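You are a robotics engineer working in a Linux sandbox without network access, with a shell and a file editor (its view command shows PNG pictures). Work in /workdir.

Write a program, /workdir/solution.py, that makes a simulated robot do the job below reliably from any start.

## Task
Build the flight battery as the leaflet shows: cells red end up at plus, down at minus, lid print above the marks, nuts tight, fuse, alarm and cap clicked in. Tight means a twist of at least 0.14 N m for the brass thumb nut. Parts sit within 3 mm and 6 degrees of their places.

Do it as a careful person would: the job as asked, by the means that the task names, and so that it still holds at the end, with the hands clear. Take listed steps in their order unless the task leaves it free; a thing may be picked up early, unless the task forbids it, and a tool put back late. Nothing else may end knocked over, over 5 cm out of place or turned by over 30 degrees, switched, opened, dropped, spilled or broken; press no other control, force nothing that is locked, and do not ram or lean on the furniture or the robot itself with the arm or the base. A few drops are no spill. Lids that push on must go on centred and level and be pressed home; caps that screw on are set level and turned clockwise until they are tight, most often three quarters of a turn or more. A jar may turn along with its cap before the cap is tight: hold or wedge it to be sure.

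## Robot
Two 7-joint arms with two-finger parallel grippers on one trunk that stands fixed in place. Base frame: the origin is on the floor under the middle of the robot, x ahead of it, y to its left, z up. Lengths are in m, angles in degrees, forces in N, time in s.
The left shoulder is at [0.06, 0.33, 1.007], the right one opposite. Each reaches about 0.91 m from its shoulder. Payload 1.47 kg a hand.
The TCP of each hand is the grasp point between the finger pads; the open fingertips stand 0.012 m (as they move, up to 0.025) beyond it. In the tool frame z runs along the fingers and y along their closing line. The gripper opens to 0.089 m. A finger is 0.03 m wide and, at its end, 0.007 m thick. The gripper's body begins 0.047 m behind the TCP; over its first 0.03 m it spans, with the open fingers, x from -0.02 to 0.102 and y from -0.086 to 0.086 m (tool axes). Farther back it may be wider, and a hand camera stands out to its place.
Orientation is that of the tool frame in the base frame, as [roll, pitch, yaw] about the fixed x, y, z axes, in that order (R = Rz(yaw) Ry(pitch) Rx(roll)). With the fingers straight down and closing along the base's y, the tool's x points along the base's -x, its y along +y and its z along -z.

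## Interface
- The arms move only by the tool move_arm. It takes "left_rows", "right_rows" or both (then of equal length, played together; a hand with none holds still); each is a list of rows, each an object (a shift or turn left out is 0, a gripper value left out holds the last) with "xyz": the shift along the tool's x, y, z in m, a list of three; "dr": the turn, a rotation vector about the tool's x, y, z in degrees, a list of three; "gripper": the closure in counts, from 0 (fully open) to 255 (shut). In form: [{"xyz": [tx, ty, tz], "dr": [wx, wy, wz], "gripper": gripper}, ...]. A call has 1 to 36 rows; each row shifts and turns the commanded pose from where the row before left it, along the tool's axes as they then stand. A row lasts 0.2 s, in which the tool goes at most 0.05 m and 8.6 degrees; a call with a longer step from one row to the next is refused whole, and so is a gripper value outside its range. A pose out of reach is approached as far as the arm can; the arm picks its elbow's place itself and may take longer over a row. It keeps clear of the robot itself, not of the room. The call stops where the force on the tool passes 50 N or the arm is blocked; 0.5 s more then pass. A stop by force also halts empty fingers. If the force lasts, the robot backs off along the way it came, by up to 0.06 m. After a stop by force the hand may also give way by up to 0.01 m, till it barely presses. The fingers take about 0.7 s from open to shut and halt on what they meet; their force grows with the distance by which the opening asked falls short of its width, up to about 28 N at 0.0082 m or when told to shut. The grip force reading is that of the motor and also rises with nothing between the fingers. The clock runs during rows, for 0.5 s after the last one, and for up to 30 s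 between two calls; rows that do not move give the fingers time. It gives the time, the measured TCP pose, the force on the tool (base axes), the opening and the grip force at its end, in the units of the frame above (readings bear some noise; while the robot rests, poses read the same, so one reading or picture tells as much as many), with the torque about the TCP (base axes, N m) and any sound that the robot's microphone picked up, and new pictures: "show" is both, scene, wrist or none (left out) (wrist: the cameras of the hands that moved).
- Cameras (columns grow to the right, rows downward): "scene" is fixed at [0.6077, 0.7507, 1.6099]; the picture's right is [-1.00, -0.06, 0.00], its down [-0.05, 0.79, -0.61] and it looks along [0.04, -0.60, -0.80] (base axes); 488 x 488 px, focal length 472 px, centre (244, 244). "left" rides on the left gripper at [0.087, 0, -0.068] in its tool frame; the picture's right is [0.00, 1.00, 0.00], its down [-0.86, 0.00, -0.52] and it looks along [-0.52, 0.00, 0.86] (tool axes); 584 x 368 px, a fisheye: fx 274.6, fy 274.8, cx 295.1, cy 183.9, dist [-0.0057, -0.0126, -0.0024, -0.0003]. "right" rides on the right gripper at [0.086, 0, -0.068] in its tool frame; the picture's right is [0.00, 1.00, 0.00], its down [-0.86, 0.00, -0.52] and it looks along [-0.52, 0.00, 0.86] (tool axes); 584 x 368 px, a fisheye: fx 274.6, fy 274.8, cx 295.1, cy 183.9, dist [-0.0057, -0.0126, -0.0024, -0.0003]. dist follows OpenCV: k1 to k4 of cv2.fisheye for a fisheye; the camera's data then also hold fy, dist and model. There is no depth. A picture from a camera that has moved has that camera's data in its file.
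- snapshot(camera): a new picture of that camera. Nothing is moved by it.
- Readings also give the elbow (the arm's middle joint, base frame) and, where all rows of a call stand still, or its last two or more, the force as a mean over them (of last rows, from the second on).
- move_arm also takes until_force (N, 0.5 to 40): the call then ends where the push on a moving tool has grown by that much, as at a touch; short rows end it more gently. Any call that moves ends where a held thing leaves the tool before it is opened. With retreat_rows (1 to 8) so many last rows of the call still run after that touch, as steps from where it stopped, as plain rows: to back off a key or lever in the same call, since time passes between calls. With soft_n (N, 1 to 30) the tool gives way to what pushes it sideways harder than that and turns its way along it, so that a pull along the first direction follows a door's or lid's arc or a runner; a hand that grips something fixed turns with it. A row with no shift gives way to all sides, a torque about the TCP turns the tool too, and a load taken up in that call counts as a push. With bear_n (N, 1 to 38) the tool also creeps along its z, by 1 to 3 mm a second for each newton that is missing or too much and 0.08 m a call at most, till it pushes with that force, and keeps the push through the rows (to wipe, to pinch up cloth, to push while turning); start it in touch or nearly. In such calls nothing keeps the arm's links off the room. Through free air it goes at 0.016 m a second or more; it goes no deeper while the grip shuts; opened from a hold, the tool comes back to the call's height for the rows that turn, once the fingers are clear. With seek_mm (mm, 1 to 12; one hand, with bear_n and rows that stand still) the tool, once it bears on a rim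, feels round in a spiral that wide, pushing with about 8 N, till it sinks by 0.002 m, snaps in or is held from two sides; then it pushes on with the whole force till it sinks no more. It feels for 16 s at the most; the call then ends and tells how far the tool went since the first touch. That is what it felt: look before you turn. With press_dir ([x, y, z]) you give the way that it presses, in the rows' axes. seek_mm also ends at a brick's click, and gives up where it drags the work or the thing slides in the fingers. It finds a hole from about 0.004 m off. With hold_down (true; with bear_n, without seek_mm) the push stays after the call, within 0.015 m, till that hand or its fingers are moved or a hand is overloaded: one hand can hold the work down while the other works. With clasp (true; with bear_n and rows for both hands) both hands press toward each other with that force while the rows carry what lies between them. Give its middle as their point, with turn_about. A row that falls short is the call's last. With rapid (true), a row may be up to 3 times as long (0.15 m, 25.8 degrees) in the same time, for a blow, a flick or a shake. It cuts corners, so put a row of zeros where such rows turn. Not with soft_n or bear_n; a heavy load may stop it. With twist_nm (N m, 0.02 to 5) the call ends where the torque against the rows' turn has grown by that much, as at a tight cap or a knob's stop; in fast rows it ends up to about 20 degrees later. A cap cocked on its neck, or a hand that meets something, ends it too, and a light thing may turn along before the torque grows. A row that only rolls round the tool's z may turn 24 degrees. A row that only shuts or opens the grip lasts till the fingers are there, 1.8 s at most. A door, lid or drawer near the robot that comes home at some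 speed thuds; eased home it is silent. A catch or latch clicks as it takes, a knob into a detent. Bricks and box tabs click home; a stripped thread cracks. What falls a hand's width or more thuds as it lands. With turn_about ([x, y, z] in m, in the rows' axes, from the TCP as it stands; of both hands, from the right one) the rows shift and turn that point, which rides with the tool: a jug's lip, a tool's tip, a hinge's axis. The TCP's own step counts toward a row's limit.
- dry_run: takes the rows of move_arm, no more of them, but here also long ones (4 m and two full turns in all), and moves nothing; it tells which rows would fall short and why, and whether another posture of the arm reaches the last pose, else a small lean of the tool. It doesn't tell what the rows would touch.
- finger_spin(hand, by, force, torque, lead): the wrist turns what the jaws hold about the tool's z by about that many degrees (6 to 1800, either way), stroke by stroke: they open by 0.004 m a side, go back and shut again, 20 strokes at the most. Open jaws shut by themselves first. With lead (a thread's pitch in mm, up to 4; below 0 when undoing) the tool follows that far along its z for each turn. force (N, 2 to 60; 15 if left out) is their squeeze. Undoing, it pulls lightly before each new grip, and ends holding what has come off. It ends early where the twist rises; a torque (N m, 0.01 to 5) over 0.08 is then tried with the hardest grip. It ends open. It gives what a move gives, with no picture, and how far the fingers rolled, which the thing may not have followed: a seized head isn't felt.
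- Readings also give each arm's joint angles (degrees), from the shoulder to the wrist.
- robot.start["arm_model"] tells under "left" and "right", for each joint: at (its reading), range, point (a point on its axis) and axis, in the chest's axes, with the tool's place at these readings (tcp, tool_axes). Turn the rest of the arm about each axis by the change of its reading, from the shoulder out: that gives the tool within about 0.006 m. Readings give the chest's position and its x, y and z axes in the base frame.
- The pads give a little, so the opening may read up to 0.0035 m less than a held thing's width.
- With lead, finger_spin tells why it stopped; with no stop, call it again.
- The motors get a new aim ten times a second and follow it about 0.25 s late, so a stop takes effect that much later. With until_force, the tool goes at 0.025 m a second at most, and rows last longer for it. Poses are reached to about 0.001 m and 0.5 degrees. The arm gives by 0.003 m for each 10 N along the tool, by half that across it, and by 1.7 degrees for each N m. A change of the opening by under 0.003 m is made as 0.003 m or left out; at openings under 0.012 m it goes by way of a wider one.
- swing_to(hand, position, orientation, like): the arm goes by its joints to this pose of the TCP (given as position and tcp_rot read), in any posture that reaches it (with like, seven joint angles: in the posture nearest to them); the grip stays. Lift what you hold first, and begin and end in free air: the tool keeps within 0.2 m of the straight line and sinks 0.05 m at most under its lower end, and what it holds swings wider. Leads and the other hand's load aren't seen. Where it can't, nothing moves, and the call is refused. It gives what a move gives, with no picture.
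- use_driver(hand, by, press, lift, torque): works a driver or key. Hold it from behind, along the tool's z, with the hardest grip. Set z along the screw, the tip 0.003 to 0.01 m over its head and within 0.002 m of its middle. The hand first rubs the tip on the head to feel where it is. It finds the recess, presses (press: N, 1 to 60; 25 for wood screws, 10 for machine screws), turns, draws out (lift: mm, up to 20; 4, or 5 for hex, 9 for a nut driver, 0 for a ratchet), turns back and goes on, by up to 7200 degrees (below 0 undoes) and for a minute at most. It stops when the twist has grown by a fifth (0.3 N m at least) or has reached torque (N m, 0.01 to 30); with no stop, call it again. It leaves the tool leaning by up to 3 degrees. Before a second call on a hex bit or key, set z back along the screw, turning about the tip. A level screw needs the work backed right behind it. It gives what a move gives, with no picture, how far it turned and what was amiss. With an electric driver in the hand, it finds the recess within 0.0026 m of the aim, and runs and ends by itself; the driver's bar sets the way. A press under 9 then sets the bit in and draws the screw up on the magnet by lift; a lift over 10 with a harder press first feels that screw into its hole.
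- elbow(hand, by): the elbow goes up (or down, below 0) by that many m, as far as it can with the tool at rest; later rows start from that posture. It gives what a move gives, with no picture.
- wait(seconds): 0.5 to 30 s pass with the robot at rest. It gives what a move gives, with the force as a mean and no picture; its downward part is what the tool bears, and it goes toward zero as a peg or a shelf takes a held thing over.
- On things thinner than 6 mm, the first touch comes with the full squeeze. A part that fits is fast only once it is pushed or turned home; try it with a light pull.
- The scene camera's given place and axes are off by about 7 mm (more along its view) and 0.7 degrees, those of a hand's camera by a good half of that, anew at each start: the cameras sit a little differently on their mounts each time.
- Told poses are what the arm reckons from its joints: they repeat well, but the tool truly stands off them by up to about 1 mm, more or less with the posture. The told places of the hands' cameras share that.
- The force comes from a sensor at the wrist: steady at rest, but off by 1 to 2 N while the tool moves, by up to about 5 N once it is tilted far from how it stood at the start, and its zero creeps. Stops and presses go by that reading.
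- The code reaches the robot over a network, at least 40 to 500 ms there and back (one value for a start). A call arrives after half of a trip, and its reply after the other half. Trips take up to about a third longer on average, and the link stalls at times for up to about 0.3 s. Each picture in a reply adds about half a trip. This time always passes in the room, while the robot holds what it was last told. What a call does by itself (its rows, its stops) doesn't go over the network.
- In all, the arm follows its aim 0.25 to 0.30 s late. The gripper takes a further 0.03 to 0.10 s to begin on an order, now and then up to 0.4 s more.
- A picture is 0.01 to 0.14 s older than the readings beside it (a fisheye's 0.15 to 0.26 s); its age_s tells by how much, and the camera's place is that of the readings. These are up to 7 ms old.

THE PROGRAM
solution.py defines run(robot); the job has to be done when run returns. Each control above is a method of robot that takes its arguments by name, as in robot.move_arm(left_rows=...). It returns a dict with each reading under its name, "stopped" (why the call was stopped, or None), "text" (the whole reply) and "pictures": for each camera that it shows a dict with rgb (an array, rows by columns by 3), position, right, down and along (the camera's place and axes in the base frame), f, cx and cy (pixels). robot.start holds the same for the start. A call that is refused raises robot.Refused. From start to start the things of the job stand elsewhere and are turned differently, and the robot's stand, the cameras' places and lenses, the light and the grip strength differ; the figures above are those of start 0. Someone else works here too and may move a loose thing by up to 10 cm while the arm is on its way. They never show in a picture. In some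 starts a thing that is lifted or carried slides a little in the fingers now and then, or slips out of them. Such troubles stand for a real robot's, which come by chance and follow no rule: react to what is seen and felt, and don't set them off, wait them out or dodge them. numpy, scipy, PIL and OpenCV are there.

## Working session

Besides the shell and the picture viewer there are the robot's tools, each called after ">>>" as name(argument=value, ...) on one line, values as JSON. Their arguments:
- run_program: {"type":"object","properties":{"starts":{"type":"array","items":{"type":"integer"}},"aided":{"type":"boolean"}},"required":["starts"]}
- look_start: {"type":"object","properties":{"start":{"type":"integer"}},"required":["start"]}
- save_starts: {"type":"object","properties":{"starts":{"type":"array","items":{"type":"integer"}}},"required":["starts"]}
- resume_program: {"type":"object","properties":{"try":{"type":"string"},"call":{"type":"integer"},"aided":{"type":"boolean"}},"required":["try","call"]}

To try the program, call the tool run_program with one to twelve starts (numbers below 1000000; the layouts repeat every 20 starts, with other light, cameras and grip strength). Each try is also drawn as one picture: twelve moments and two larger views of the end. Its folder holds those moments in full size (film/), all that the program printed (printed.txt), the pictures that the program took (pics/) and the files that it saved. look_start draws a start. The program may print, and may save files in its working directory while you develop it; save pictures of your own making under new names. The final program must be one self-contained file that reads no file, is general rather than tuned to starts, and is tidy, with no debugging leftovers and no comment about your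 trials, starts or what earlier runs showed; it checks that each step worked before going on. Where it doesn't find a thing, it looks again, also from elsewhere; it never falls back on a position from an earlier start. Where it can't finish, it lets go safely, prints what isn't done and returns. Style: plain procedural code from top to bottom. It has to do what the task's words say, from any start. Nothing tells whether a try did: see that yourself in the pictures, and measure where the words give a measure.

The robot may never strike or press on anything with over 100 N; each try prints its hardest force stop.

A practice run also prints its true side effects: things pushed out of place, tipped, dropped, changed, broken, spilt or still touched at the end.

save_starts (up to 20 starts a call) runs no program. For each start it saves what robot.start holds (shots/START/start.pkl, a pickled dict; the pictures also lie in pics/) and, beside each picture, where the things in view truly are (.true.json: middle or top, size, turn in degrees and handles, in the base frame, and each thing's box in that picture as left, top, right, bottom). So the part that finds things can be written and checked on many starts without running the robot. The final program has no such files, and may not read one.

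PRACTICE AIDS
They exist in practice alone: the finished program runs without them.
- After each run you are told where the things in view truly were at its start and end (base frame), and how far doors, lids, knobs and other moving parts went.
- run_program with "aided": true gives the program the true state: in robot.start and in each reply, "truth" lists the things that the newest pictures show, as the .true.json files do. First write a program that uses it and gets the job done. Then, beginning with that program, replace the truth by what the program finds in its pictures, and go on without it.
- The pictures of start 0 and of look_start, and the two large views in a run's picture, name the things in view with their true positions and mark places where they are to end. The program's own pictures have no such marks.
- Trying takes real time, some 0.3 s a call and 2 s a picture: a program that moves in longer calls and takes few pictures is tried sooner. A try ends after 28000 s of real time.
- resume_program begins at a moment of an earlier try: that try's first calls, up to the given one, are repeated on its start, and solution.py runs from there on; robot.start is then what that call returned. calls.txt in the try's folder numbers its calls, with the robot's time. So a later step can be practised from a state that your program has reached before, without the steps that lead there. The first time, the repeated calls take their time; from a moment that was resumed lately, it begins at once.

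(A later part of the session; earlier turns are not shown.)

```bash
cd /workdir/dev; cat src/a_geometry.py src/b_shapes.py
```

```text
"""Builds the flight battery: finds each part with the hand cameras, then fits it."""
from functools import lru_cache
from itertools import product

import cv2
import numpy as np
from scipy import ndimage
from scipy.spatial.transform import Rotation

MM = 0.001
DEGREE = np.pi / 180
TABLE = 0.740
X, Y, Z = np.eye(3)
HANDS = ("left", "right")
OTHER = {"left": "right", "right": "left"}

readings = {}  # the robot's latest readings
holding = {}   # for a hand that holds something: the thing and its pose in the tool frame
mounts = {}    # each camera's offset from its told place
whites = {}    # how each camera sees the table's grey
things = []    # all that has been found


# ---------------------------------------------------------------- poses

def unit(v):
    return v / (np.linalg.norm(v, axis=-1, keepdims=True) + 1e-12)


def turn(axis, degrees):
    return cv2.Rodrigues(unit(np.array(axis, float)) * degrees * DEGREE)[0]


def turn_vector(rotation):
    return Rotation.from_matrix(rotation).as_rotvec()


def angle_between(a, b):
    return np.degrees(np.arccos(np.clip(np.dot(unit(a), unit(b)), -1, 1)))


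def turn_onto(a, b):
    """The shortest turn that takes direction a onto direction b."""
    axis = np.cross(a, b)
    return turn(axis if np.linalg.norm(axis) > 1e-9 else np.cross(a, X + 0.01 * Y), angle_between(a, b))


def frame(position=(0, 0, 0), rotation=np.eye(3)):
    pose = np.eye(4)
    pose[:3, :3], pose[:3, 3] = rotation, position
    return pose


def inverse(pose):
    return frame(-pose[:3, :3].T @ pose[:3, 3], pose[:3, :3].T)


def carry(pose, points):
    return points @ pose[:3, :3].T + pose[:3, 3]


def shifted(pose, shift):
    return frame(pose[:3, 3] + shift, pose[:3, :3])


def twisted(twists):
    """Poses from twists: a shift and a rotation vector each."""
    flat = np.reshape(twists, (-1, 6))
    poses = np.tile(np.eye(4), (len(flat), 1, 1))
    poses[:, :3, :3], poses[:, :3, 3] = Rotation.from_rotvec(flat[:, 3:]).as_matrix(), flat[:, :3]
    return poses.reshape(np.shape(twists)[:-1] + (4, 4))


def twist_between(start, end):
    """The twist, in the start's own axes, that leads to the end."""
    step = inverse(start) @ end
    return np.r_[step[:3, 3], turn_vector(step[:3, :3])]


def spread(mm, degrees):
    return np.r_[np.broadcast_to(mm, 3) * MM, np.broadcast_to(degrees, 3) * DEGREE]


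# ---------------------------------------------------------------- bodies made of blocks

def box(colour, x, y, z):
    """A block given by its ranges in mm; one number stands for a range about zero."""
    spans = np.array([(-s, s) if np.isscalar(s) else sorted(s) for s in (x, y, z)], float) * MM
    return {"colour": colour, "round": False, "mid": spans.mean(1), "half": np.ptp(spans, axis=1) / 2}


def slab(colour, middle, half, z):
    """A block given by its middle and half sizes in plan."""
    return box(colour, *[(m - h, m + h) for m, h in zip(middle, half)], z)


def rod(colour, x, radius, z):
    """An upright cylinder on the x axis."""
    return {**slab(colour, (x, 0), (radius, radius), z), "round": True}


def mirrored(axis, *blocks):
    return [{**block, "mid": block["mid"] * flip} for block in blocks for flip in (1, 1 - 2 * axis)]


def distance_to(block, points):
    """Signed distance from points to a block's surface."""
    a, b, c = (np.abs(points[..., k] - block["mid"][k]) - block["half"][k] for k in range(3))
    if block["round"]:
        a = np.hypot(a + block["half"][0], b + block["half"][1]) - block["half"][0]
        b = np.minimum(a, 0)
    outside = np.sqrt(np.maximum(a, 0) ** 2 + np.maximum(b, 0) ** 2 + np.maximum(c, 0) ** 2)
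    return outside + np.minimum(np.maximum(np.maximum(a, b), c), 0)


def block_at(blocks, points):
    """Index of the block that fills each point, or -1; a hole cuts the blocks before it."""
    found = np.full(points.shape[:-1], -1)
    for index, block in enumerate(blocks):
        found[distance_to(block, points) < 0] = -1 if block["colour"] == "hole" else index
    return found


def passage(block, eye, rays):
    """How far along the rays a block begins and ends."""
    start, half = (eye - block["mid"]).astype(np.float32), block["half"].astype(np.float32)
    middle, reach = -start[:, None] / rays, half[:, None] / np.abs(rays)
    if not block["round"]:
        return (middle - reach).max(0), (middle + reach).min(0)
    flat = rays[0] ** 2 + rays[1] ** 2
    nearest = -(start[0] * rays[0] + start[1] * rays[1]) / flat
    miss = (start[0] * rays[1] - start[1] * rays[0]) ** 2 / flat
    chord = np.sqrt(np.maximum(half[0] ** 2 - miss, 0) / flat)
    return np.maximum(middle[2] - reach[2], nearest - chord), np.minimum(middle[2] + reach[2], nearest + chord)


def cast(blocks, eye, rays):
    """The distance to the first surface that each unit ray meets, and that block's index or -1."""
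    rays = np.ascontiguousarray(np.where(np.abs(rays) < 1e-7, 1e-7, rays).T, np.float32)
    passages = [passage(block, eye, rays) for block in blocks]
    holes = [(k, *passages[k]) for k, block in enumerate(blocks) if block["colour"] == "hole"]
    depth, found = np.full(rays.shape[1], np.inf, np.float32), np.full(rays.shape[1], -1)
    for index, (block, (enter, leave)) in enumerate(zip(blocks, passages)):
        if block["colour"] != "hole":
            for _, begin, end in 2 * [hole for hole in holes if hole[0] > index]:
                enter = np.where((begin - 0.01 * MM < enter) & (enter < end), end, enter)
            hit = (enter > 0) & (enter < leave - 0.01 * MM) & (enter < depth + 0.01 * MM)
            depth[hit], found[hit] = enter[hit], index
    return depth, found


def steps_across(half, spacing):
    count = max(1, round(2 * half / spacing))
    return (np.arange(count) + 0.5) / count * 2 - 1


def outwards(radius, spacing):
    angles = np.pi * steps_across(max(np.pi * radius, 4 * spacing), spacing)
    return np.c_[np.cos(angles), np.sin(angles), 0 * angles]


def rim_samples(block, spacing):
    """Rows of (place in block units, normal of one face, normal of the other) along a block's edges."""
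    if block["round"]:
        return [(out + end, out, end) for out in outwards(block["half"][0], spacing) for end in (Z, -Z)]
    return [(t * along + a + b, a, b)
            for k, (along, one, other) in enumerate(((X, Y, Z), (Y, Z, X), (Z, X, Y)))
            for t in steps_across(block["half"][k], spacing) for a in (one, -one) for b in (other, -other)]


def edge_samples(blocks, spacing):
    """Points and tangents of the outer edges and colour borders of a body."""
    colours = np.array([block["colour"] for block in blocks] + ["hole"])
    points, tangents = [], []
    for index, block in enumerate(blocks):
        place, one, other = np.array(rim_samples(block, spacing)).transpose(1, 0, 2)
        at = block["mid"] + place * block["half"]
        around = np.array([block_at(blocks, at + 0.2 * MM * (a * one + b * other))
                           for a in (-1, 1) for b in (-1, 1)])
        filled = (around >= 0).sum(0)
        mixed = ((around >= 0) & (colours[around] != block["colour"])).any(0)
        if block["colour"] == "hole":
            keep = filled == 1
        else:
            keep = (around[0] == index) & ((filled == 1) | (mixed & (filled < 4)))
        points.append(at[keep])
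        tangents.append(np.cross(one, other)[keep])
    return np.concatenate(points), np.concatenate(tangents)


def outline_samples(shape, eye):
    """The edge samples of a body, with the flanks of its cylinders as the eye sees them."""
    points, tangents = ([part] for part in shape["edges"])
    for block in shape["blocks"]:
        towards = (eye - block["mid"]) * [1, 1, 0]
        cosine = block["half"][0] / (np.linalg.norm(towards) + 1e-9)
        if block["round"] and block["colour"] != "hole" and cosine < 1 and block["half"][2] > MM:
            heights = steps_across(block["half"][2], shape["spacing"])[:, None] * block["half"][2] * Z
            for side in (-1, 1):
                out = cosine * unit(towards) + side * np.sqrt(1 - cosine ** 2) * np.cross(Z, unit(towards))
                points.append(block["mid"] + out * block["half"][0] + heights)
                tangents.append(np.tile(Z, (len(heights), 1)))
    return np.concatenate(points), np.concatenate(tangents)


def face_samples(block, spacing):
    """Rows of (place in block units, normal scaled by the area it stands for) on a block's faces."""
    half, rows = block["half"], []
    if block["round"]:
        around, heights = outwards(half[0], spacing), steps_across(half[2], spacing)
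        area = 4 * np.pi * half[0] * half[2] / len(around) / len(heights)
        rows += [(out + t * Z, out * area) for out in around for t in heights]
    for i, j, k in [(0, 1, 2)] if block["round"] else [(0, 1, 2), (1, 2, 0), (2, 0, 1)]:
        cells = list(product(steps_across(half[i], spacing), steps_across(half[j], spacing)))
        area, axes = 4 * half[i] * half[j] / len(cells), np.eye(3)
        rows += [(a * axes[i] + b * axes[j] + side * axes[k], side * axes[k] * area)
                 for a, b in cells for side in (-1, 1) if not block["round"] or np.hypot(a, b) < 1]
    return rows


def surface_samples(blocks, spacing):
    """Points, area-scaled normals and colours of a body's outer faces, sorted by colour."""
    points, normals, colours = [], [], []
    for index, block in sorted(enumerate(blocks), key=lambda item: item[1]["colour"]):
        place, normal = np.array(face_samples(block, spacing)).transpose(1, 0, 2)
        at = block["mid"] + place * block["half"]
        under, over = (block_at(blocks, at + side * 0.1 * MM * unit(normal)) for side in (-1, 1))
        keep = (over < 0) & (under == index)
        points += list(at[keep])
        normals += list(normal[keep])
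        colours += [block["colour"]] * keep.sum()
    return np.array(points), np.array(normals), np.array(colours)


# ---------------------------------------------------------------- the parts
# Sizes are in mm. Each part's x runs along the pack, y across it and z up, as it is fitted.
# The base's marks face -y and begin with plus at -x.

WELLS = [-62.5 + 25 * k for k in range(6)]
WINDOWS = (-50, 0, 50)
STUD = 89
SOCKETS = {"fuse": -41.5, "alarm": -0.6, "cap": 38.5}
BLOCKS = {
    "base": [box("orange", 99, 21, (0, 18)), *mirrored(X, box("orange", (75, 99), 21, (18, 55))),
             *[rod("hole", x, 10.9, (4, 18)) for x in WELLS], *mirrored(Y, box("hole", 80, (14.4, 18), (5, 55))),
             *mirrored(X, rod("steel", STUD, 2.4, (55, 120)))],
    "cell": [rod("blue", 0, 10.5, (0, 61)), rod("red", 0, 10.5, (61, 69.5)),
             rod("steel", 0, 4.5, (69, 70)), rod("steel", 0, 9, (0, 0.5))],
    "grid": [box("slate", 77, 14, (0, 10)), *mirrored(X, box("slate", (77, 99), 14, (0, 25))),
             *[slab("hole", (x, 0), (21.5, 7.5), (0, 10)) for x in WINDOWS],
             *mirrored(X, rod("hole", STUD, 2.7, (0, 25)))],
    "link": [box("orange", 21, 7, (0, 1.2)), box("red", 9, 2.8, (1.2, 16))],
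    "panel": [box("lime", 79, 1.5, (0, 89))],
    "lid": [box("orange", 99, 21, (0, 12)), *mirrored(X, rod("hole", STUD, 2.7, (0, 12))),
            *[slab(colour, (SOCKETS[plug], 0), half, (12, 20)) for plug, outer, rim, slot in
              (("fuse", "black", (15.7, 4), (13, 1)), ("alarm", "white", (12, 5.9), (8.8, 2.4)),
               ("cap", "yellow", (10, 6), (7.3, 3))) for colour, half in ((outer, rim), ("hole", slot))]],
    "nut": [rod("brass", 0, 10, (4.5, 15)), rod("brass", 0, 6.3, (0, 4.5)), rod("hole", 0, 2.6, (0, 15))],
    "fuse": [box("green", 14.5, 4, (0, 20)), *mirrored(X, box("steel", (4.4, 12.5), 0.5, (-7.6, 0)))],
    "alarm": [box("black", 11.8, 6.8, (0, 19.6)), box("white", 8.6, 2, (-6.2, 0)),
              *mirrored(X, rod("white", 5.8, 4.3, (19.6, 21.4)))],
    "cap": [box("yellow", 9.3, 5, (0, 16)), box("yellow", 6.8, 2.4, (-7, 0))],
    "tray": [box("wood", 125, 145, (0, 8)),
             *[slab(colour, (x, -68), (a - wall, b - wall), (8, 16))
               for x, a, b in ((75, 17.6, 5.4), (0, 11.6, 7.6), (-75, 13.3, 7))
               for colour, wall in (("wood", 0), ("hole", 4.1))]],
    "rack": [box("wood", 110, 145, (0, 8)),
             *[slab(colour, middle, (half, half), (8, 18)) for middle in product((-60, 0, 60), (-110, -45))
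               for colour, half in (("wood", 15.6), ("hole", 11.9))],
             *[slab(colour, (0, y), half, (8, 20)) for y in (46.5, 118)
               for colour, half in (("wood", (86, 7.4)), ("hole", (80.5, 2.2)))]],
}
BOARDS = ("tray", "rack")
KEY_COLOURS = {"link": "red"}  # what shows a part from afar, where that isn't its first block


def tip_at(width):
    """How far the fingertips stand beyond the TCP at an opening."""
    return np.sqrt(0.055 ** 2 - (width / 2 - 0.0089) ** 2) - 0.031


def finger_blocks(width):
    pad, tip = width / 2 / MM + 0.15, tip_at(width) / MM
    return mirrored(Y, box("black", (-15.5, 12.2), (pad, pad + 1.6), (tip - 38, tip)),
                    box("black", 15, (pad + 1.6, pad + 6.9), (tip - 39, tip - 1.2)),
                    box("black", 7, (pad + 6.9, pad + 13.8), (tip - 39, tip - 10.3)))


def hand_blocks(width):
    """The gripper with its linkage and camera, in the tool frame."""
    pad, tip = width / 2 / MM, tip_at(width) / MM
    linkage = mirrored(Y, box("black", 17, (pad + 1, pad + 19), (tip - 50, tip - 33)),
                       box("black", 17, (pad / 2, pad + 34), (tip - 62, tip - 44)),
                       box("black", 17, (pad / 4, min(pad + 50, 87)), (-85, tip - 54)))
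    return finger_blocks(width) + linkage + [
        box("black", (-24, 30), 54, (-100, -47)), box("black", 40, 54, (-165, -100)),
        box("black", (-63, -30), 30, (-122, -78)), box("black", (30, 90), 18, (-130, -90)),
        box("black", (70, 118), 24, (-102, -56))]


def body_of(blocks, spacing):
    edges = edge_samples(blocks, spacing)
    middle = (edges[0].min(0) + edges[0].max(0)) / 2
    corners = [block["mid"] + block["half"] * np.array(place) for block in blocks if block["colour"] != "hole"
               for place in ([out + end for out in outwards(1, 0.4) for end in (Z, -Z)] if block["round"]
                             else product((-1, 1), repeat=3))]
    return {"blocks": blocks, "spacing": spacing, "edges": edges, "middle": middle,
            "corners": np.r_[corners, edges[0][::7]],
            "half": np.ptp(edges[0], axis=0) / 2, "radius": np.linalg.norm(edges[0] - middle, axis=1).max()}


@lru_cache(maxsize=None)
def hand_shape(width_mm):
    shape = body_of(hand_blocks(width_mm * MM), 12 * MM)
    return {**shape, "skin": np.r_[shape["corners"], shape["edges"][0]]}


def sphere_directions(count):
    heights = steps_across(1, 2 / count)
    angles, radii = np.arange(count) * np.pi * (3 - np.sqrt(5)), np.sqrt(1 - heights ** 2)
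    return np.c_[radii * np.cos(angles), radii * np.sin(angles), heights]


SIGHTS = sphere_directions(120)


@lru_cache(maxsize=None)
def shape_of(kind):
    """A part's blocks and samples, with the area that each sample shows toward each line of sight."""
    blocks = BLOCKS[kind]
    size = np.sqrt(np.prod(np.sort(2 * blocks[0]["half"])[1:]))
    shape = body_of(blocks, np.clip(size / 30, 1 * MM, 3 * MM))
    points, normals, colours = surface_samples(blocks, min(size / 11, 12 * MM))
    areas = []
    for sight in SIGHTS:
        rays = points - shape["middle"] - sight
        free = cast(blocks, shape["middle"] + sight, unit(rays))[0] > np.linalg.norm(rays, axis=1) - MM
        areas.append(np.maximum(normals @ sight, 0) * free)
    skin = np.r_[surface_samples(blocks, min(size / 8, 8 * MM))[0], edge_samples(blocks, 3 * MM)[0]]
    return {**shape, "points": points.astype(np.float32), "colours": colours, "skin": skin,
            "areas": np.array(areas, np.float32) / np.sum(areas, axis=1).mean()}


def new_thing(kind, pose):
    return {"kind": kind, "shape": shape_of(kind), "pose": pose}


def middle_of(thing):
    return carry(thing["pose"], thing["shape"]["middle"])


def all_but(*left_out):
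    return [thing for thing in things if not any(thing is other for other in left_out)]
```

```bash
cd /workdir/dev; cat src/c_vision.py
```

```text
# ---------------------------------------------------------------- pictures

# Against the table's grey: log red/green, log blue/green, their spreads, least and most brightness.
COLOURS = {
    "table": (0.0, 0.0, 0.04, 0.05, 0.76, 1.15), "wood": (0.21, -0.36, 0.04, 0.08, 0.65, 1.55),
    "orange": (0.5, -0.53, 0.09, 0.14, 0.4, 1.8), "red": (1.0, -0.1, 0.2, 0.12, 0.65, 1.7),
    "brass": (0.26, -0.88, 0.06, 0.17, 0.55, 1.3), "yellow": (0.26, -1.08, 0.05, 0.2, 1.15, 2.0),
    "lime": (0.02, -0.56, 0.05, 0.13, 0.6, 1.8), "green": (-0.6, -0.58, 0.15, 0.11, 0.5, 1.4),
    "blue": (-0.4, 0.35, 0.17, 0.11, 0.45, 1.5), "slate": (0.0, 0.02, 0.05, 0.06, 0.25, 0.68),
    "black": (0.0, -0.01, 0.06, 0.08, 0.0, 0.45), "steel": (0.0, 0.0, 0.06, 0.07, 1.12, 2.0),
    "white": (0.04, -0.06, 0.06, 0.07, 1.1, 2.2),
}
NAMES = list(COLOURS)
CROSS = cv2.getStructuringElement(cv2.MORPH_CROSS, (3, 3))


def project(view, points):
    """Pixels of points given in the camera's frame."""
    x, y, z = points[..., 0], points[..., 1], points[..., 2]
    fx, fy, cx, cy, *dist = view["lens"]
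    off = np.sqrt(x * x + y * y) + 1e-9
    angle = np.arctan2(off, z)
    square = angle * angle
    scale = angle / off * (1 + square * (dist[0] + square * (dist[1] + square * (dist[2] + square * dist[3]))))
    return np.stack([cx + fx * x * scale, cy + fy * y * scale], -1).astype(points.dtype)


def pixels_of(view, points):
    return project(view, carry(inverse(view["camera"]), points))


def in_picture(view, pixels, border=4):
    limit = np.array(view["rgb"].shape[1::-1]) - 1 - border
    return (((pixels > border) & (pixels < limit)).all(-1)
            & (np.linalg.norm(pixels - view["lens"][2:4], axis=-1) < view["lens"][0] - border))


def sample(image, pixels, how=cv2.INTER_LINEAR):
    return cv2.remap(image, np.asarray(pixels, np.float32), None, how)


@lru_cache(maxsize=None)
def coarse_rays(lens, size):
    """The rays of a picture at half its size, in the camera's frame."""
    rows, columns = np.mgrid[0.5:size[0]:2, 0.5:size[1]:2]
    x, y = (columns - lens[2]) / lens[0], (rows - lens[3]) / lens[1]
    angle = off = np.hypot(x, y) + 1e-9
    for _ in range(8):
        angle = off / np.polyval([*lens[:3:-1], 1], angle ** 2)
    return np.dstack([x / off * np.sin(angle), y / off * np.sin(angle), np.cos(angle)]).astype(np.float32)


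def hand_thing(hand):
    return {"kind": "hand", "shape": hand_shape(round(readings[hand + "_gripper_width"] / MM)), "pose": tool(hand)}


def tool(hand):
    rotation = Rotation.from_euler("xyz", readings[hand + "_tcp_rot"], degrees=True).as_matrix()
    return frame(readings[hand + "_position"], rotation)


def view_from(hand, picture):
    axes = Rotation.from_matrix(np.transpose([picture["right"], picture["down"], picture["along"]])).as_matrix()
    own = hand_thing(hand)
    own["shape"] = {**own["shape"], "blocks": own["shape"]["blocks"][:-4]}
    return {"rgb": np.asarray(picture["rgb"]), "hands": [own, hand_thing(OTHER[hand])], "hand": hand,
            "width": readings[hand + "_gripper_width"],
            "lens": tuple(map(float, (picture["f"], picture["fy"], picture["cx"], picture["cy"], *picture["dist"]))),
            "camera": frame(picture["position"], axes) @ mounts.get(hand, np.eye(4))}


def table_grey(view):
    """The colour of the bare table, from the plain pixels whose rays end on it."""
    rays = coarse_rays(view["lens"], view["rgb"].shape[:2]) @ view["camera"][:3, :3].T
    spots = view["camera"][:3, 3] + rays * (TABLE - view["camera"][2, 3]) / np.minimum(rays[..., 2:], -1e-3)
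    rgb = view["rgb"][::2, ::2].astype(np.float32)
    plain = (np.abs(spots[..., :2] - (0.7, 0)) < (0.2, 0.6)).all(-1) & (np.ptp(rgb, axis=2) < 0.25 * rgb.max(2))
    plain &= rgb[..., 1] > 0.6 * np.percentile(rgb[..., 1], 70)
    if plain.mean() > 0.08:
        whites[view["hand"]] = np.median(rgb[plain], axis=0)
    return whites.get(view["hand"], np.full(3, 110, np.float32))


def likeness(view):
    """For each colour, how like it each pixel is, from 0 to 255."""
    if "likeness" not in view:
        rgb = cv2.GaussianBlur(view["rgb"].astype(np.float32), (0, 0), 0.6) / table_grey(view)
        red, green, blue = np.log(np.moveaxis(rgb, 2, 0) + 0.1)
        light = np.log(rgb.max(2) + 0.01)
        layers = []
        for warm, cool, warm_spread, cool_spread, least, most in COLOURS.values():
            beyond = np.clip(light, float(np.log(least + 0.01)), float(np.log(most))) - light
            square = ((red - green - warm) / warm_spread) ** 2 + ((blue - green - cool) / cool_spread) ** 2
            layers.append((255 / (1 + (square + (beyond / 0.06) ** 2) / 8) ** 4).astype(np.uint8))
        view["likeness"] = np.array(layers)
    return view["likeness"]


def paint(view, thing):
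    """Adds a thing to what a picture is expected to show."""
    eye, shape = inverse(thing["pose"]) @ view["camera"], thing["shape"]
    points = carry(inverse(eye), shape["edges"][0])
    pixels = project(view, points[points[:, 2] > 0]) / 2
    if len(pixels):
        (left, top), (right, bottom) = np.maximum([pixels.min(0) - 2, pixels.max(0) + 3], 0).astype(int)
        rays, label, depth = (image[top:bottom, left:right] for image in (
            coarse_rays(view["lens"], view["rgb"].shape[:2]), view["label"], view["depth"]))
        far, found = (a.reshape(depth.shape) for a in
                      cast(shape["blocks"], eye[:3, 3], rays.reshape(-1, 3) @ eye[:3, :3].T))
        nearer = far < depth
        depth[nearer] = (far + 0.02 * (found == 0) * (thing["kind"] in BOARDS))[nearer]
        label[nearer] = np.array([NAMES.index(b["colour"]) if b["colour"] != "hole" else 0
                                  for b in shape["blocks"]])[found[nearer]]


def expect(views, known):
    """Sets what the pictures should show with only the known things there."""
    for view in views:
        inside = in_picture(view, project(view, coarse_rays(view["lens"], view["rgb"].shape[:2])))
        view["label"], view["depth"] = np.zeros(inside.shape, np.uint8), np.float32(2) * inside
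        for thing in known + view["hands"]:
            paint(view, thing)


def evidence(view, colours):
    """How much better each colour explains the pixels than the known things do, and those things' distances."""
    like = likeness(view)
    label, depth = (cv2.resize(view[name], like.shape[:0:-1], interpolation=cv2.INTER_NEAREST)
                    for name in ("label", "depth"))
    known = np.maximum(np.take_along_axis(like, label[None], 0)[0], like[0]).astype(np.float32)
    gains = []
    for colour in colours:
        own, rival = like[NAMES.index(colour)], known if colour == "wood" else np.maximum(known, like[1]) + 3
        gain = (own - rival) / (own + rival + 5)
        # Blur takes about a pixel off each coloured patch.
        gains.append(gain if colour in ("slate", "black", "wood") else cv2.dilate(gain, CROSS))
    return gains, depth


# ---------------------------------------------------------------- finding parts by their colours

def blocked(eye, points, others):
    """Which points the other things hide from the eye."""
    rays, far = unit(points - eye), np.linalg.norm(points - eye, axis=1)
    hidden = np.zeros(len(points), bool)
    for other in others:
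        offset, back = middle_of(other) - eye, inverse(other["pose"])
        near = np.linalg.norm(offset - rays * np.clip(rays @ offset, 0, far)[:, None], axis=1)
        near = near < other["shape"]["radius"]
        if near.any():
            depth = cast(other["shape"]["blocks"], carry(back, eye), rays[near] @ back[:3, :3].T)[0]
            hidden[near] |= depth < far[near] - MM
    return hidden


def likely_spots(kind, views, count, near=None, within=None):
    """The places over the table where a kind's colour shows unexplained in most pictures."""
    shape = shape_of(kind)
    colour = KEY_COLOURS.get(kind, shape["blocks"][0]["colour"])
    step = 4 * MM
    plan = np.moveaxis(np.mgrid[0.46:0.925:step, -0.66:0.66:step], 0, -1).astype(np.float32)
    allowed = True if near is None else np.linalg.norm(plan - near[:2], axis=-1) < within
    heights = {"cell": (13, 40), "panel": (6, 52), "base": (20,)}.get(kind, (5, 10, 15))
    points = np.stack([np.dstack([plan, np.full(plan.shape[:2], TABLE + h * MM, np.float32)]) for h in heights])
    total, seen = np.zeros((2,) + points.shape[:-1], np.float32)
    for view in views:
        (gain,), depth = evidence(view, [colour])
        for layer, spots in enumerate(carry(inverse(view["camera"]).astype(np.float32), points)):
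            pixels = project(view, spots)
            visible = sample(depth, pixels, cv2.INTER_NEAREST) > np.linalg.norm(spots, axis=-1)
            total[layer] += sample(gain, pixels) * visible
            seen[layer] += visible
    blur = np.clip(0.3 * shape["radius"] / step, 1, 14) if kind != "cell" else 1.5
    strength = np.maximum(total / (seen + 0.5), 0)
    strength = ndimage.gaussian_filter(strength, (0, blur, blur)) * allowed
    peaks = np.argwhere((strength == ndimage.maximum_filter(strength, (3, 5, 5))) & (strength > 0.1 * strength.max()))
    return [points[tuple(peak)] for peak in sorted(peaks, key=lambda peak: -strength[tuple(peak)])[:count]]


def views_of(views, spot, radius):
    """The nearest few pictures that show a place."""
    usable = [view for view in views if in_picture(view, pixels_of(view, spot), -radius / 2 / MM)]
    return sorted(usable, key=lambda view: np.linalg.norm(view["camera"][:3, 3] - spot))[:4]


def scorer(shape, usable, spot):
    """A function that gives, for poses near the spot, the picture area explained and the area shown."""
    colours, starts = np.unique(shape["colours"], return_index=True)
    layers = [evidence(view, colours) for view in usable]

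    def score(poses):
        explained, shown = np.zeros((2, len(poses)))
        for view, (gains, depth) in zip(usable, layers):
            seen = (inverse(view["camera"]) @ poses).astype(np.float32)
            points = shape["points"] @ seen[:, :3, :3].transpose(0, 2, 1) + seen[:, None, :3, 3]
            middles = seen[:, :3, :3] @ shape["middle"] + seen[:, :3, 3]
            sights = (-np.einsum("nij,ni->nj", seen[:, :3, :3], middles) @ SIGHTS.T).argmax(1)
            pixels, far = project(view, points), np.sqrt(np.einsum("...i,...i", points, points))
            areas = shape["areas"][sights] * (sample(depth, pixels, cv2.INTER_NEAREST) > far - 2 * MM)
            areas *= (float(np.linalg.norm(view["camera"][:3, 3] - spot)) / far) ** 2
            for gain, first, last in zip(gains, starts, [*starts[1:], None]):
                explained += (sample(gain, pixels[:, first:last]) * areas[:, first:last]).sum(1)
            shown += areas.sum(1)
        return explained / max(len(usable), 1), shown / max(len(usable), 1)
    return score


def height_of(shape, poses):
    """How far each pose holds a body above the table and the boards; below 0 where it sinks in."""
    points = shape["corners"] @ poses[..., :3, :3].swapaxes(-1, -2) + poses[..., None, :3, 3]
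    heights = points[..., 2] - TABLE
    for board in things:
        if board["kind"] in BOARDS and board["shape"] is not shape:
            plate = distance_to(board["shape"]["blocks"][0], carry(inverse(board["pose"]), points))
            heights = np.minimum(heights, plate)
    return heights.min(-1)


def climb(shape, merit, poses, steps, free=(1, 1, 1, 1, 1, 1)):
    """Improves each pose by trial steps along and about its axes; gives the poses best first."""
    levers = np.sqrt((shape["half"] ** 2).sum() - shape["half"] ** 2)
    moves = np.diag(np.r_[1, 1, 1, 1.3 / levers])[np.array(free, bool)]
    pivot, rows = frame(shape["middle"]), np.arange(len(poses))
    merits = merit(poses)
    for step in steps:
        trials = poses[:, None] @ (pivot @ twisted(np.r_[moves, -moves] * step) @ inverse(pivot))
        found = merit(trials.reshape(-1, 4, 4)).reshape(len(poses), -1)
        ahead, behind = np.hsplit(found, 2)
        bend = np.maximum(2 * merits[:, None] - ahead - behind, 1e-6)
        joint = poses @ pivot @ twisted(np.clip((ahead - behind) / 2 / bend, -1, 1) @ moves * step) @ inverse(pivot)
        trials = np.concatenate([trials, joint[:, None], poses[:, None]], 1)
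        found = np.c_[found, merit(joint), merits]
        poses, merits = trials[rows, found.argmax(1)], found.max(1)
    return poses[np.argsort(-merits)]


def ways_up(kind):
    """Directions in a part's frame that may point up as it lies."""
    if kind in (*BOARDS, "base"):
        return [Z]
    if kind in ("cell", "nut"):
        return [turn(Y, angle) @ Z for angle in range(0, 181, 30)]
    ups = [up for up in product((-1, 0, 1), repeat=3) if any(up) and (up[1], up[0]) >= (0, 0)]
    if kind in ("lid", "grid", "panel"):
        return [np.array(up, float) for up in (*ups, (0, -1, 0)) if np.abs(up).sum() == 1 and not up[0]]
    return unit(np.array(ups, float))


def sameness(kind, one, other):
    """How far apart two poses of a part are, in m, where turns that leave it as it looks don't count."""
    shape = shape_of(kind)
    axes = [Z] if kind in ("cell", "nut") else [X, Y] if kind == "panel" else [X, Z]
    cosines = [(one[:3, :3] @ axis) @ (other[:3, :3] @ axis) for axis in axes]
    cosines = [c if axis is Z or kind in (*BOARDS, "base", "lid") else abs(c) for c, axis in zip(cosines, axes)]
    apart = np.linalg.norm(carry(one, shape["middle"]) - carry(other, shape["middle"]))
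    return apart + np.arccos(np.clip(min(cosines), -1, 1)) * shape["radius"]


def distinct(kind, poses, count):
    kept = []
    for pose in poses:
        if len(kept) < count and all(sameness(kind, pose, other) > 5 * MM for other in kept):
            kept.append(pose)
    return np.array(kept)


def flipped(shape, pose, axis, degrees):
    return pose @ frame(shape["middle"], turn(axis, degrees)) @ frame(-shape["middle"])


def thing_near(kind, views, spot):
    """The resting thing near the spot that explains the pictures' colours and edges best."""
    shape = shape_of(kind)
    views = views_of(views, spot, shape["radius"])
    score = scorer(shape, views, spot)
    planar, long = kind in (*BOARDS, "base"), shape["radius"] > 0.06
    free = (1, 1, 0, 0, 0, 1) if planar else (1, 1, 1, 1, 1, kind not in ("cell", "nut"))

    def merit(poses):
        height = 0 if planar else height_of(shape, poses) / MM
        return score(poses)[0] - 0.03 * np.maximum(-height - 1, 0) - 0.025 * np.clip(height - 1.5, 0, 8)

    seeds = []
    for up in ways_up(kind):
        poses = np.array([frame(spot, turn(Z, yaw) @ turn_onto(up, Z)) for yaw in range(0, 360, 12)])
        poses = poses @ frame(-shape["middle"])
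        poses[:, 2, 3] += TABLE + (0 if planar else 4 * MM) - carry(poses[0], shape["edges"][0])[:, 2].min()
        merits = merit(poses)
        peaks = np.flatnonzero((merits >= np.roll(merits, 1)) & (merits >= np.roll(merits, -1)))
        seeds += list(poses[peaks[np.argsort(-merits[peaks])[:4 if planar else 2]]])
    step = np.clip(0.15 * shape["radius"], 2.5 * MM, 12 * MM)
    poses = distinct(kind, climb(shape, merit, np.array(seeds), step * np.array([1, 1, 0.7]), free), 7)
    poses = climb(shape, merit, poses, np.geomspace(0.7 * step, 1.2 * MM, 6), free)
    if long:
        variants = [poses[0] @ frame(X * shift * MM) for shift in (-50, -25, 25, 50)]
    else:
        variants = [flipped(shape, poses[0], *way) for way in ((Z, 180), (X, 180), (Y, 90), (Y, -90))]
    poses = climb(shape, merit, np.r_[poses, variants], np.array([3, 2, 1.5, 1, 0.7, 0.5]) * MM, free)
    poses = distinct(kind, poses, 3 if planar else 6)
    doubt = spread((8, 8, 0.3), (0.2, 0.2, 4)) if planar else spread(3, 8)
    reaches = (12, 9, 6, 4, 3, 2) if long else (4, 3, 2, 1.5)

    def sharpened(pose):
        thing = new_thing(kind, pose)
        (good, count), = measure([thing], views, [doubt], reaches=reaches)
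        (explained,), (shown,) = score(thing["pose"][None])
        upright = thing["pose"][2, 2] > 0.96
        return {**thing, "match": explained / (shown + 0.05), "fit": good / (count + 10), "edges": count,
                "merit": merit(thing["pose"][None])[0] + 0.1 * upright}

    merits = merit(poses)
    found = [sharpened(pose) for pose in poses[merits >= merits[0] - 0.25]]
    if kind in (*BOARDS, "lid"):
        found += [sharpened(flipped(shape, thing["pose"], Z, 180)) for thing in found[:2]]
    most = max(thing["edges"] for thing in found) + 10
    for thing in found:
        thing["merit"] += (2 * thing["fit"] - 0.8) * thing["edges"] / most
    return max(found, key=lambda thing: thing["merit"])


def search(kind, views, near=None, within=None, tries=3):
    """The best unexplained thing of a kind in the pictures, or None."""
    found = []
    for spot in likely_spots(kind, views, tries, near, within):
        thing = thing_near(kind, views, spot)
        if thing["match"] > 0.55 and thing["fit"] > 0.7:
            return thing
        if thing["match"] > 0.2 and thing["fit"] > 0.25:
            found.append(thing)
    return max(found, key=lambda thing: thing["merit"], default=None)


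# ---------------------------------------------------------------- measuring by edges

def edge_terms(view, camera, points, tangents, reach, outward=None):
    """For edge points in the base frame: the offset of the picture's edge in pixels, its weight, and the
    offset's slope with the point's place. With outward, only steps from dark to light that way count."""
    back = inverse(camera)
    pixels = project(view, carry(back, points))
    slopes = np.stack([project(view, carry(back, points + 1e-5 * axis)) - pixels for axis in (X, Y, Z)], -1) / 1e-5
    along = unit(np.einsum("nij,nj->ni", slopes, tangents))
    across = along[:, ::-1] * (-1, 1)
    slopes = np.einsum("ni,nij->nj", across, slopes)
    steps = np.arange(-reach - 1, reach + 1.1, 0.5)
    corner = np.clip(pixels.min(0) - reach - 8, 0, np.array(view["rgb"].shape[1::-1]) - 8).astype(int)
    right, bottom = np.maximum(pixels.max(0) + reach + 8, corner + 8).astype(int)
    image = cv2.GaussianBlur(view["rgb"][corner[1]:bottom, corner[0]:right].astype(np.float32), (0, 0), 0.6)
    line = pixels[:, None] - corner + across[:, None] * steps[:, None]
    profile = sum(sample(image, line + side * along[:, None], cv2.INTER_CUBIC) for side in (-0.7, 0.7)) / 2
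    rise = profile[:, 2:] - profile[:, :-2]
    if outward is None:
        rise = np.linalg.norm(rise, axis=2)
    else:
        rise = np.maximum(rise.sum(2) * np.sign((slopes * outward).sum(1))[:, None], 0)
    before, at, after = rise[:, :-2], rise[:, 1:-1], rise[:, 2:]
    merit = np.sqrt(at) * (at >= before) * (at >= after) * np.exp(-(steps[2:-2] / reach) ** 2)
    peak = np.arange(len(points)), merit.argmax(1)
    offsets = steps[2:-2][peak[1]] + ((before - after) / 4 / np.minimum(before - 2 * at + after, -1e-6))[peak]
    weights = np.clip((at[peak] - 3) / 15, 0, 1) * (merit[peak] > 0) * in_picture(view, pixels, reach + 3)
    return offsets, weights / (1 + (4 * offsets / reach) ** 2) * (2 / reach) ** 2, slopes


def twist_terms(pose, points, slopes):
    """The slopes with a twist of the pose that carries the points."""
    local = slopes @ pose[:3, :3]
    return np.c_[local, np.cross(carry(inverse(pose), points), local)]


def visible_edges(thing, eye, others):
    points, tangents = outline_samples(thing["shape"], carry(inverse(thing["pose"]), eye))
    points, tangents = carry(thing["pose"], points), tangents @ thing["pose"][:3, :3].T
    keep = ~blocked(eye, points, [thing]) & (np.abs((unit(points - eye) * tangents).sum(1)) < 0.95)
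    points, tangents = points[keep], tangents[keep]
    aside = unit(np.cross(tangents, points - eye)) * 0.8 * MM
    keep = ~blocked(eye, np.r_[points + aside, points - aside], others).reshape(2, -1).any(0)
    return points[keep], tangents[keep]


def measure(targets, views, doubts, view_doubts=None, reaches=(4, 3, 2, 2, 1.5)):
    """Fits the targets' poses to the pictures' edges, each camera being free to shift a little.
    A doubt is a target's spread along and about its own axes. Gives how many edges fit, of how many."""
    origins = [thing["pose"] @ frame(thing["shape"]["middle"]) for thing in targets] + [v["camera"] for v in views]
    stiffness = np.concatenate([*doubts, *(view_doubts or [spread(0.4, 0.1)] * len(views))]) ** -2.0
    twists = np.zeros((len(origins), 6))
    for reach in reaches:
        poses = origins @ twisted(twists)
        matrix, pull = np.diag(stiffness), -stiffness * twists.ravel()
        fits = np.zeros((len(targets), 2))
        for (i, thing), (j, view) in product(enumerate(targets), enumerate(views, len(targets))):
            points, tangents = visible_edges(thing, poses[j][:3, 3], all_but(thing) + view["hands"])
            inside = in_picture(view, project(view, carry(inverse(poses[j]), points)), 6)
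            points, tangents = points[inside], tangents[inside]
            if len(points):
                offsets, weights, slopes = edge_terms(view, poses[j], points, tangents, reach)
                terms = np.c_[twist_terms(poses[i], points, slopes), -twist_terms(poses[j], points, slopes)]
                columns = np.r_[6 * i:6 * i + 6, 6 * j:6 * j + 6]
                matrix[np.ix_(columns, columns)] += terms.T @ (terms * weights[:, None])
                pull[columns] += terms.T @ (weights * offsets)
                fits[i] += ((weights > 0.05) & (np.abs(offsets) < 0.8)).sum(), len(points)
        twists += np.linalg.solve(matrix, pull).reshape(-1, 6)
        for thing, origin, twist in zip(targets, origins, twists):
            thing["pose"] = origin @ twisted(twist) @ frame(-thing["shape"]["middle"])
    return fits


def calibrate(hand, views):
    """Finds how a camera sits on its mount from the outline of its own fingers at several openings."""
    stiffness, twist = spread(3.5, 0.25) ** -2.0, np.zeros(6)
    for reach in (28, 20, 14, 10, 6, 4, 3, 2, 2, 1.5, 1.5):
        matrix, pull, fits = np.diag(stiffness), -stiffness * twist, []
        for view in views:
            blocks, pose, camera = finger_blocks(view["width"]), view["hands"][0]["pose"], view["camera"] @ twisted(twist)
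            points, tangents = edge_samples(blocks, MM)
            eye = carry(inverse(pose), camera[:3, 3])
            aside = unit(np.cross(tangents, points - eye)) * 0.5 * MM
            one, other = (cast(blocks, eye, unit(points + side * aside - eye))[1] >= 0 for side in (-1, 1))
            keep = (one != other) & (points[:, 2] > tip_at(view["width"]) - 24 * MM)
            outward = (aside * np.where(one, 1, -1)[:, None])[keep] @ pose[:3, :3].T
            points, tangents = carry(pose, points[keep]), tangents[keep] @ pose[:3, :3].T
            offsets, weights, slopes = edge_terms(view, camera, points, tangents, reach, outward)
            terms = -twist_terms(camera, points, slopes)
            matrix += terms.T @ (terms * weights[:, None])
            pull += terms.T @ (weights * offsets)
            fits += list((weights > 0.05) & (np.abs(offsets) < 0.8))
        twist += np.linalg.solve(matrix, pull)
    if np.mean(fits) > 0.6:
        mounts[hand] = twisted(twist)
    return hand in mounts
```

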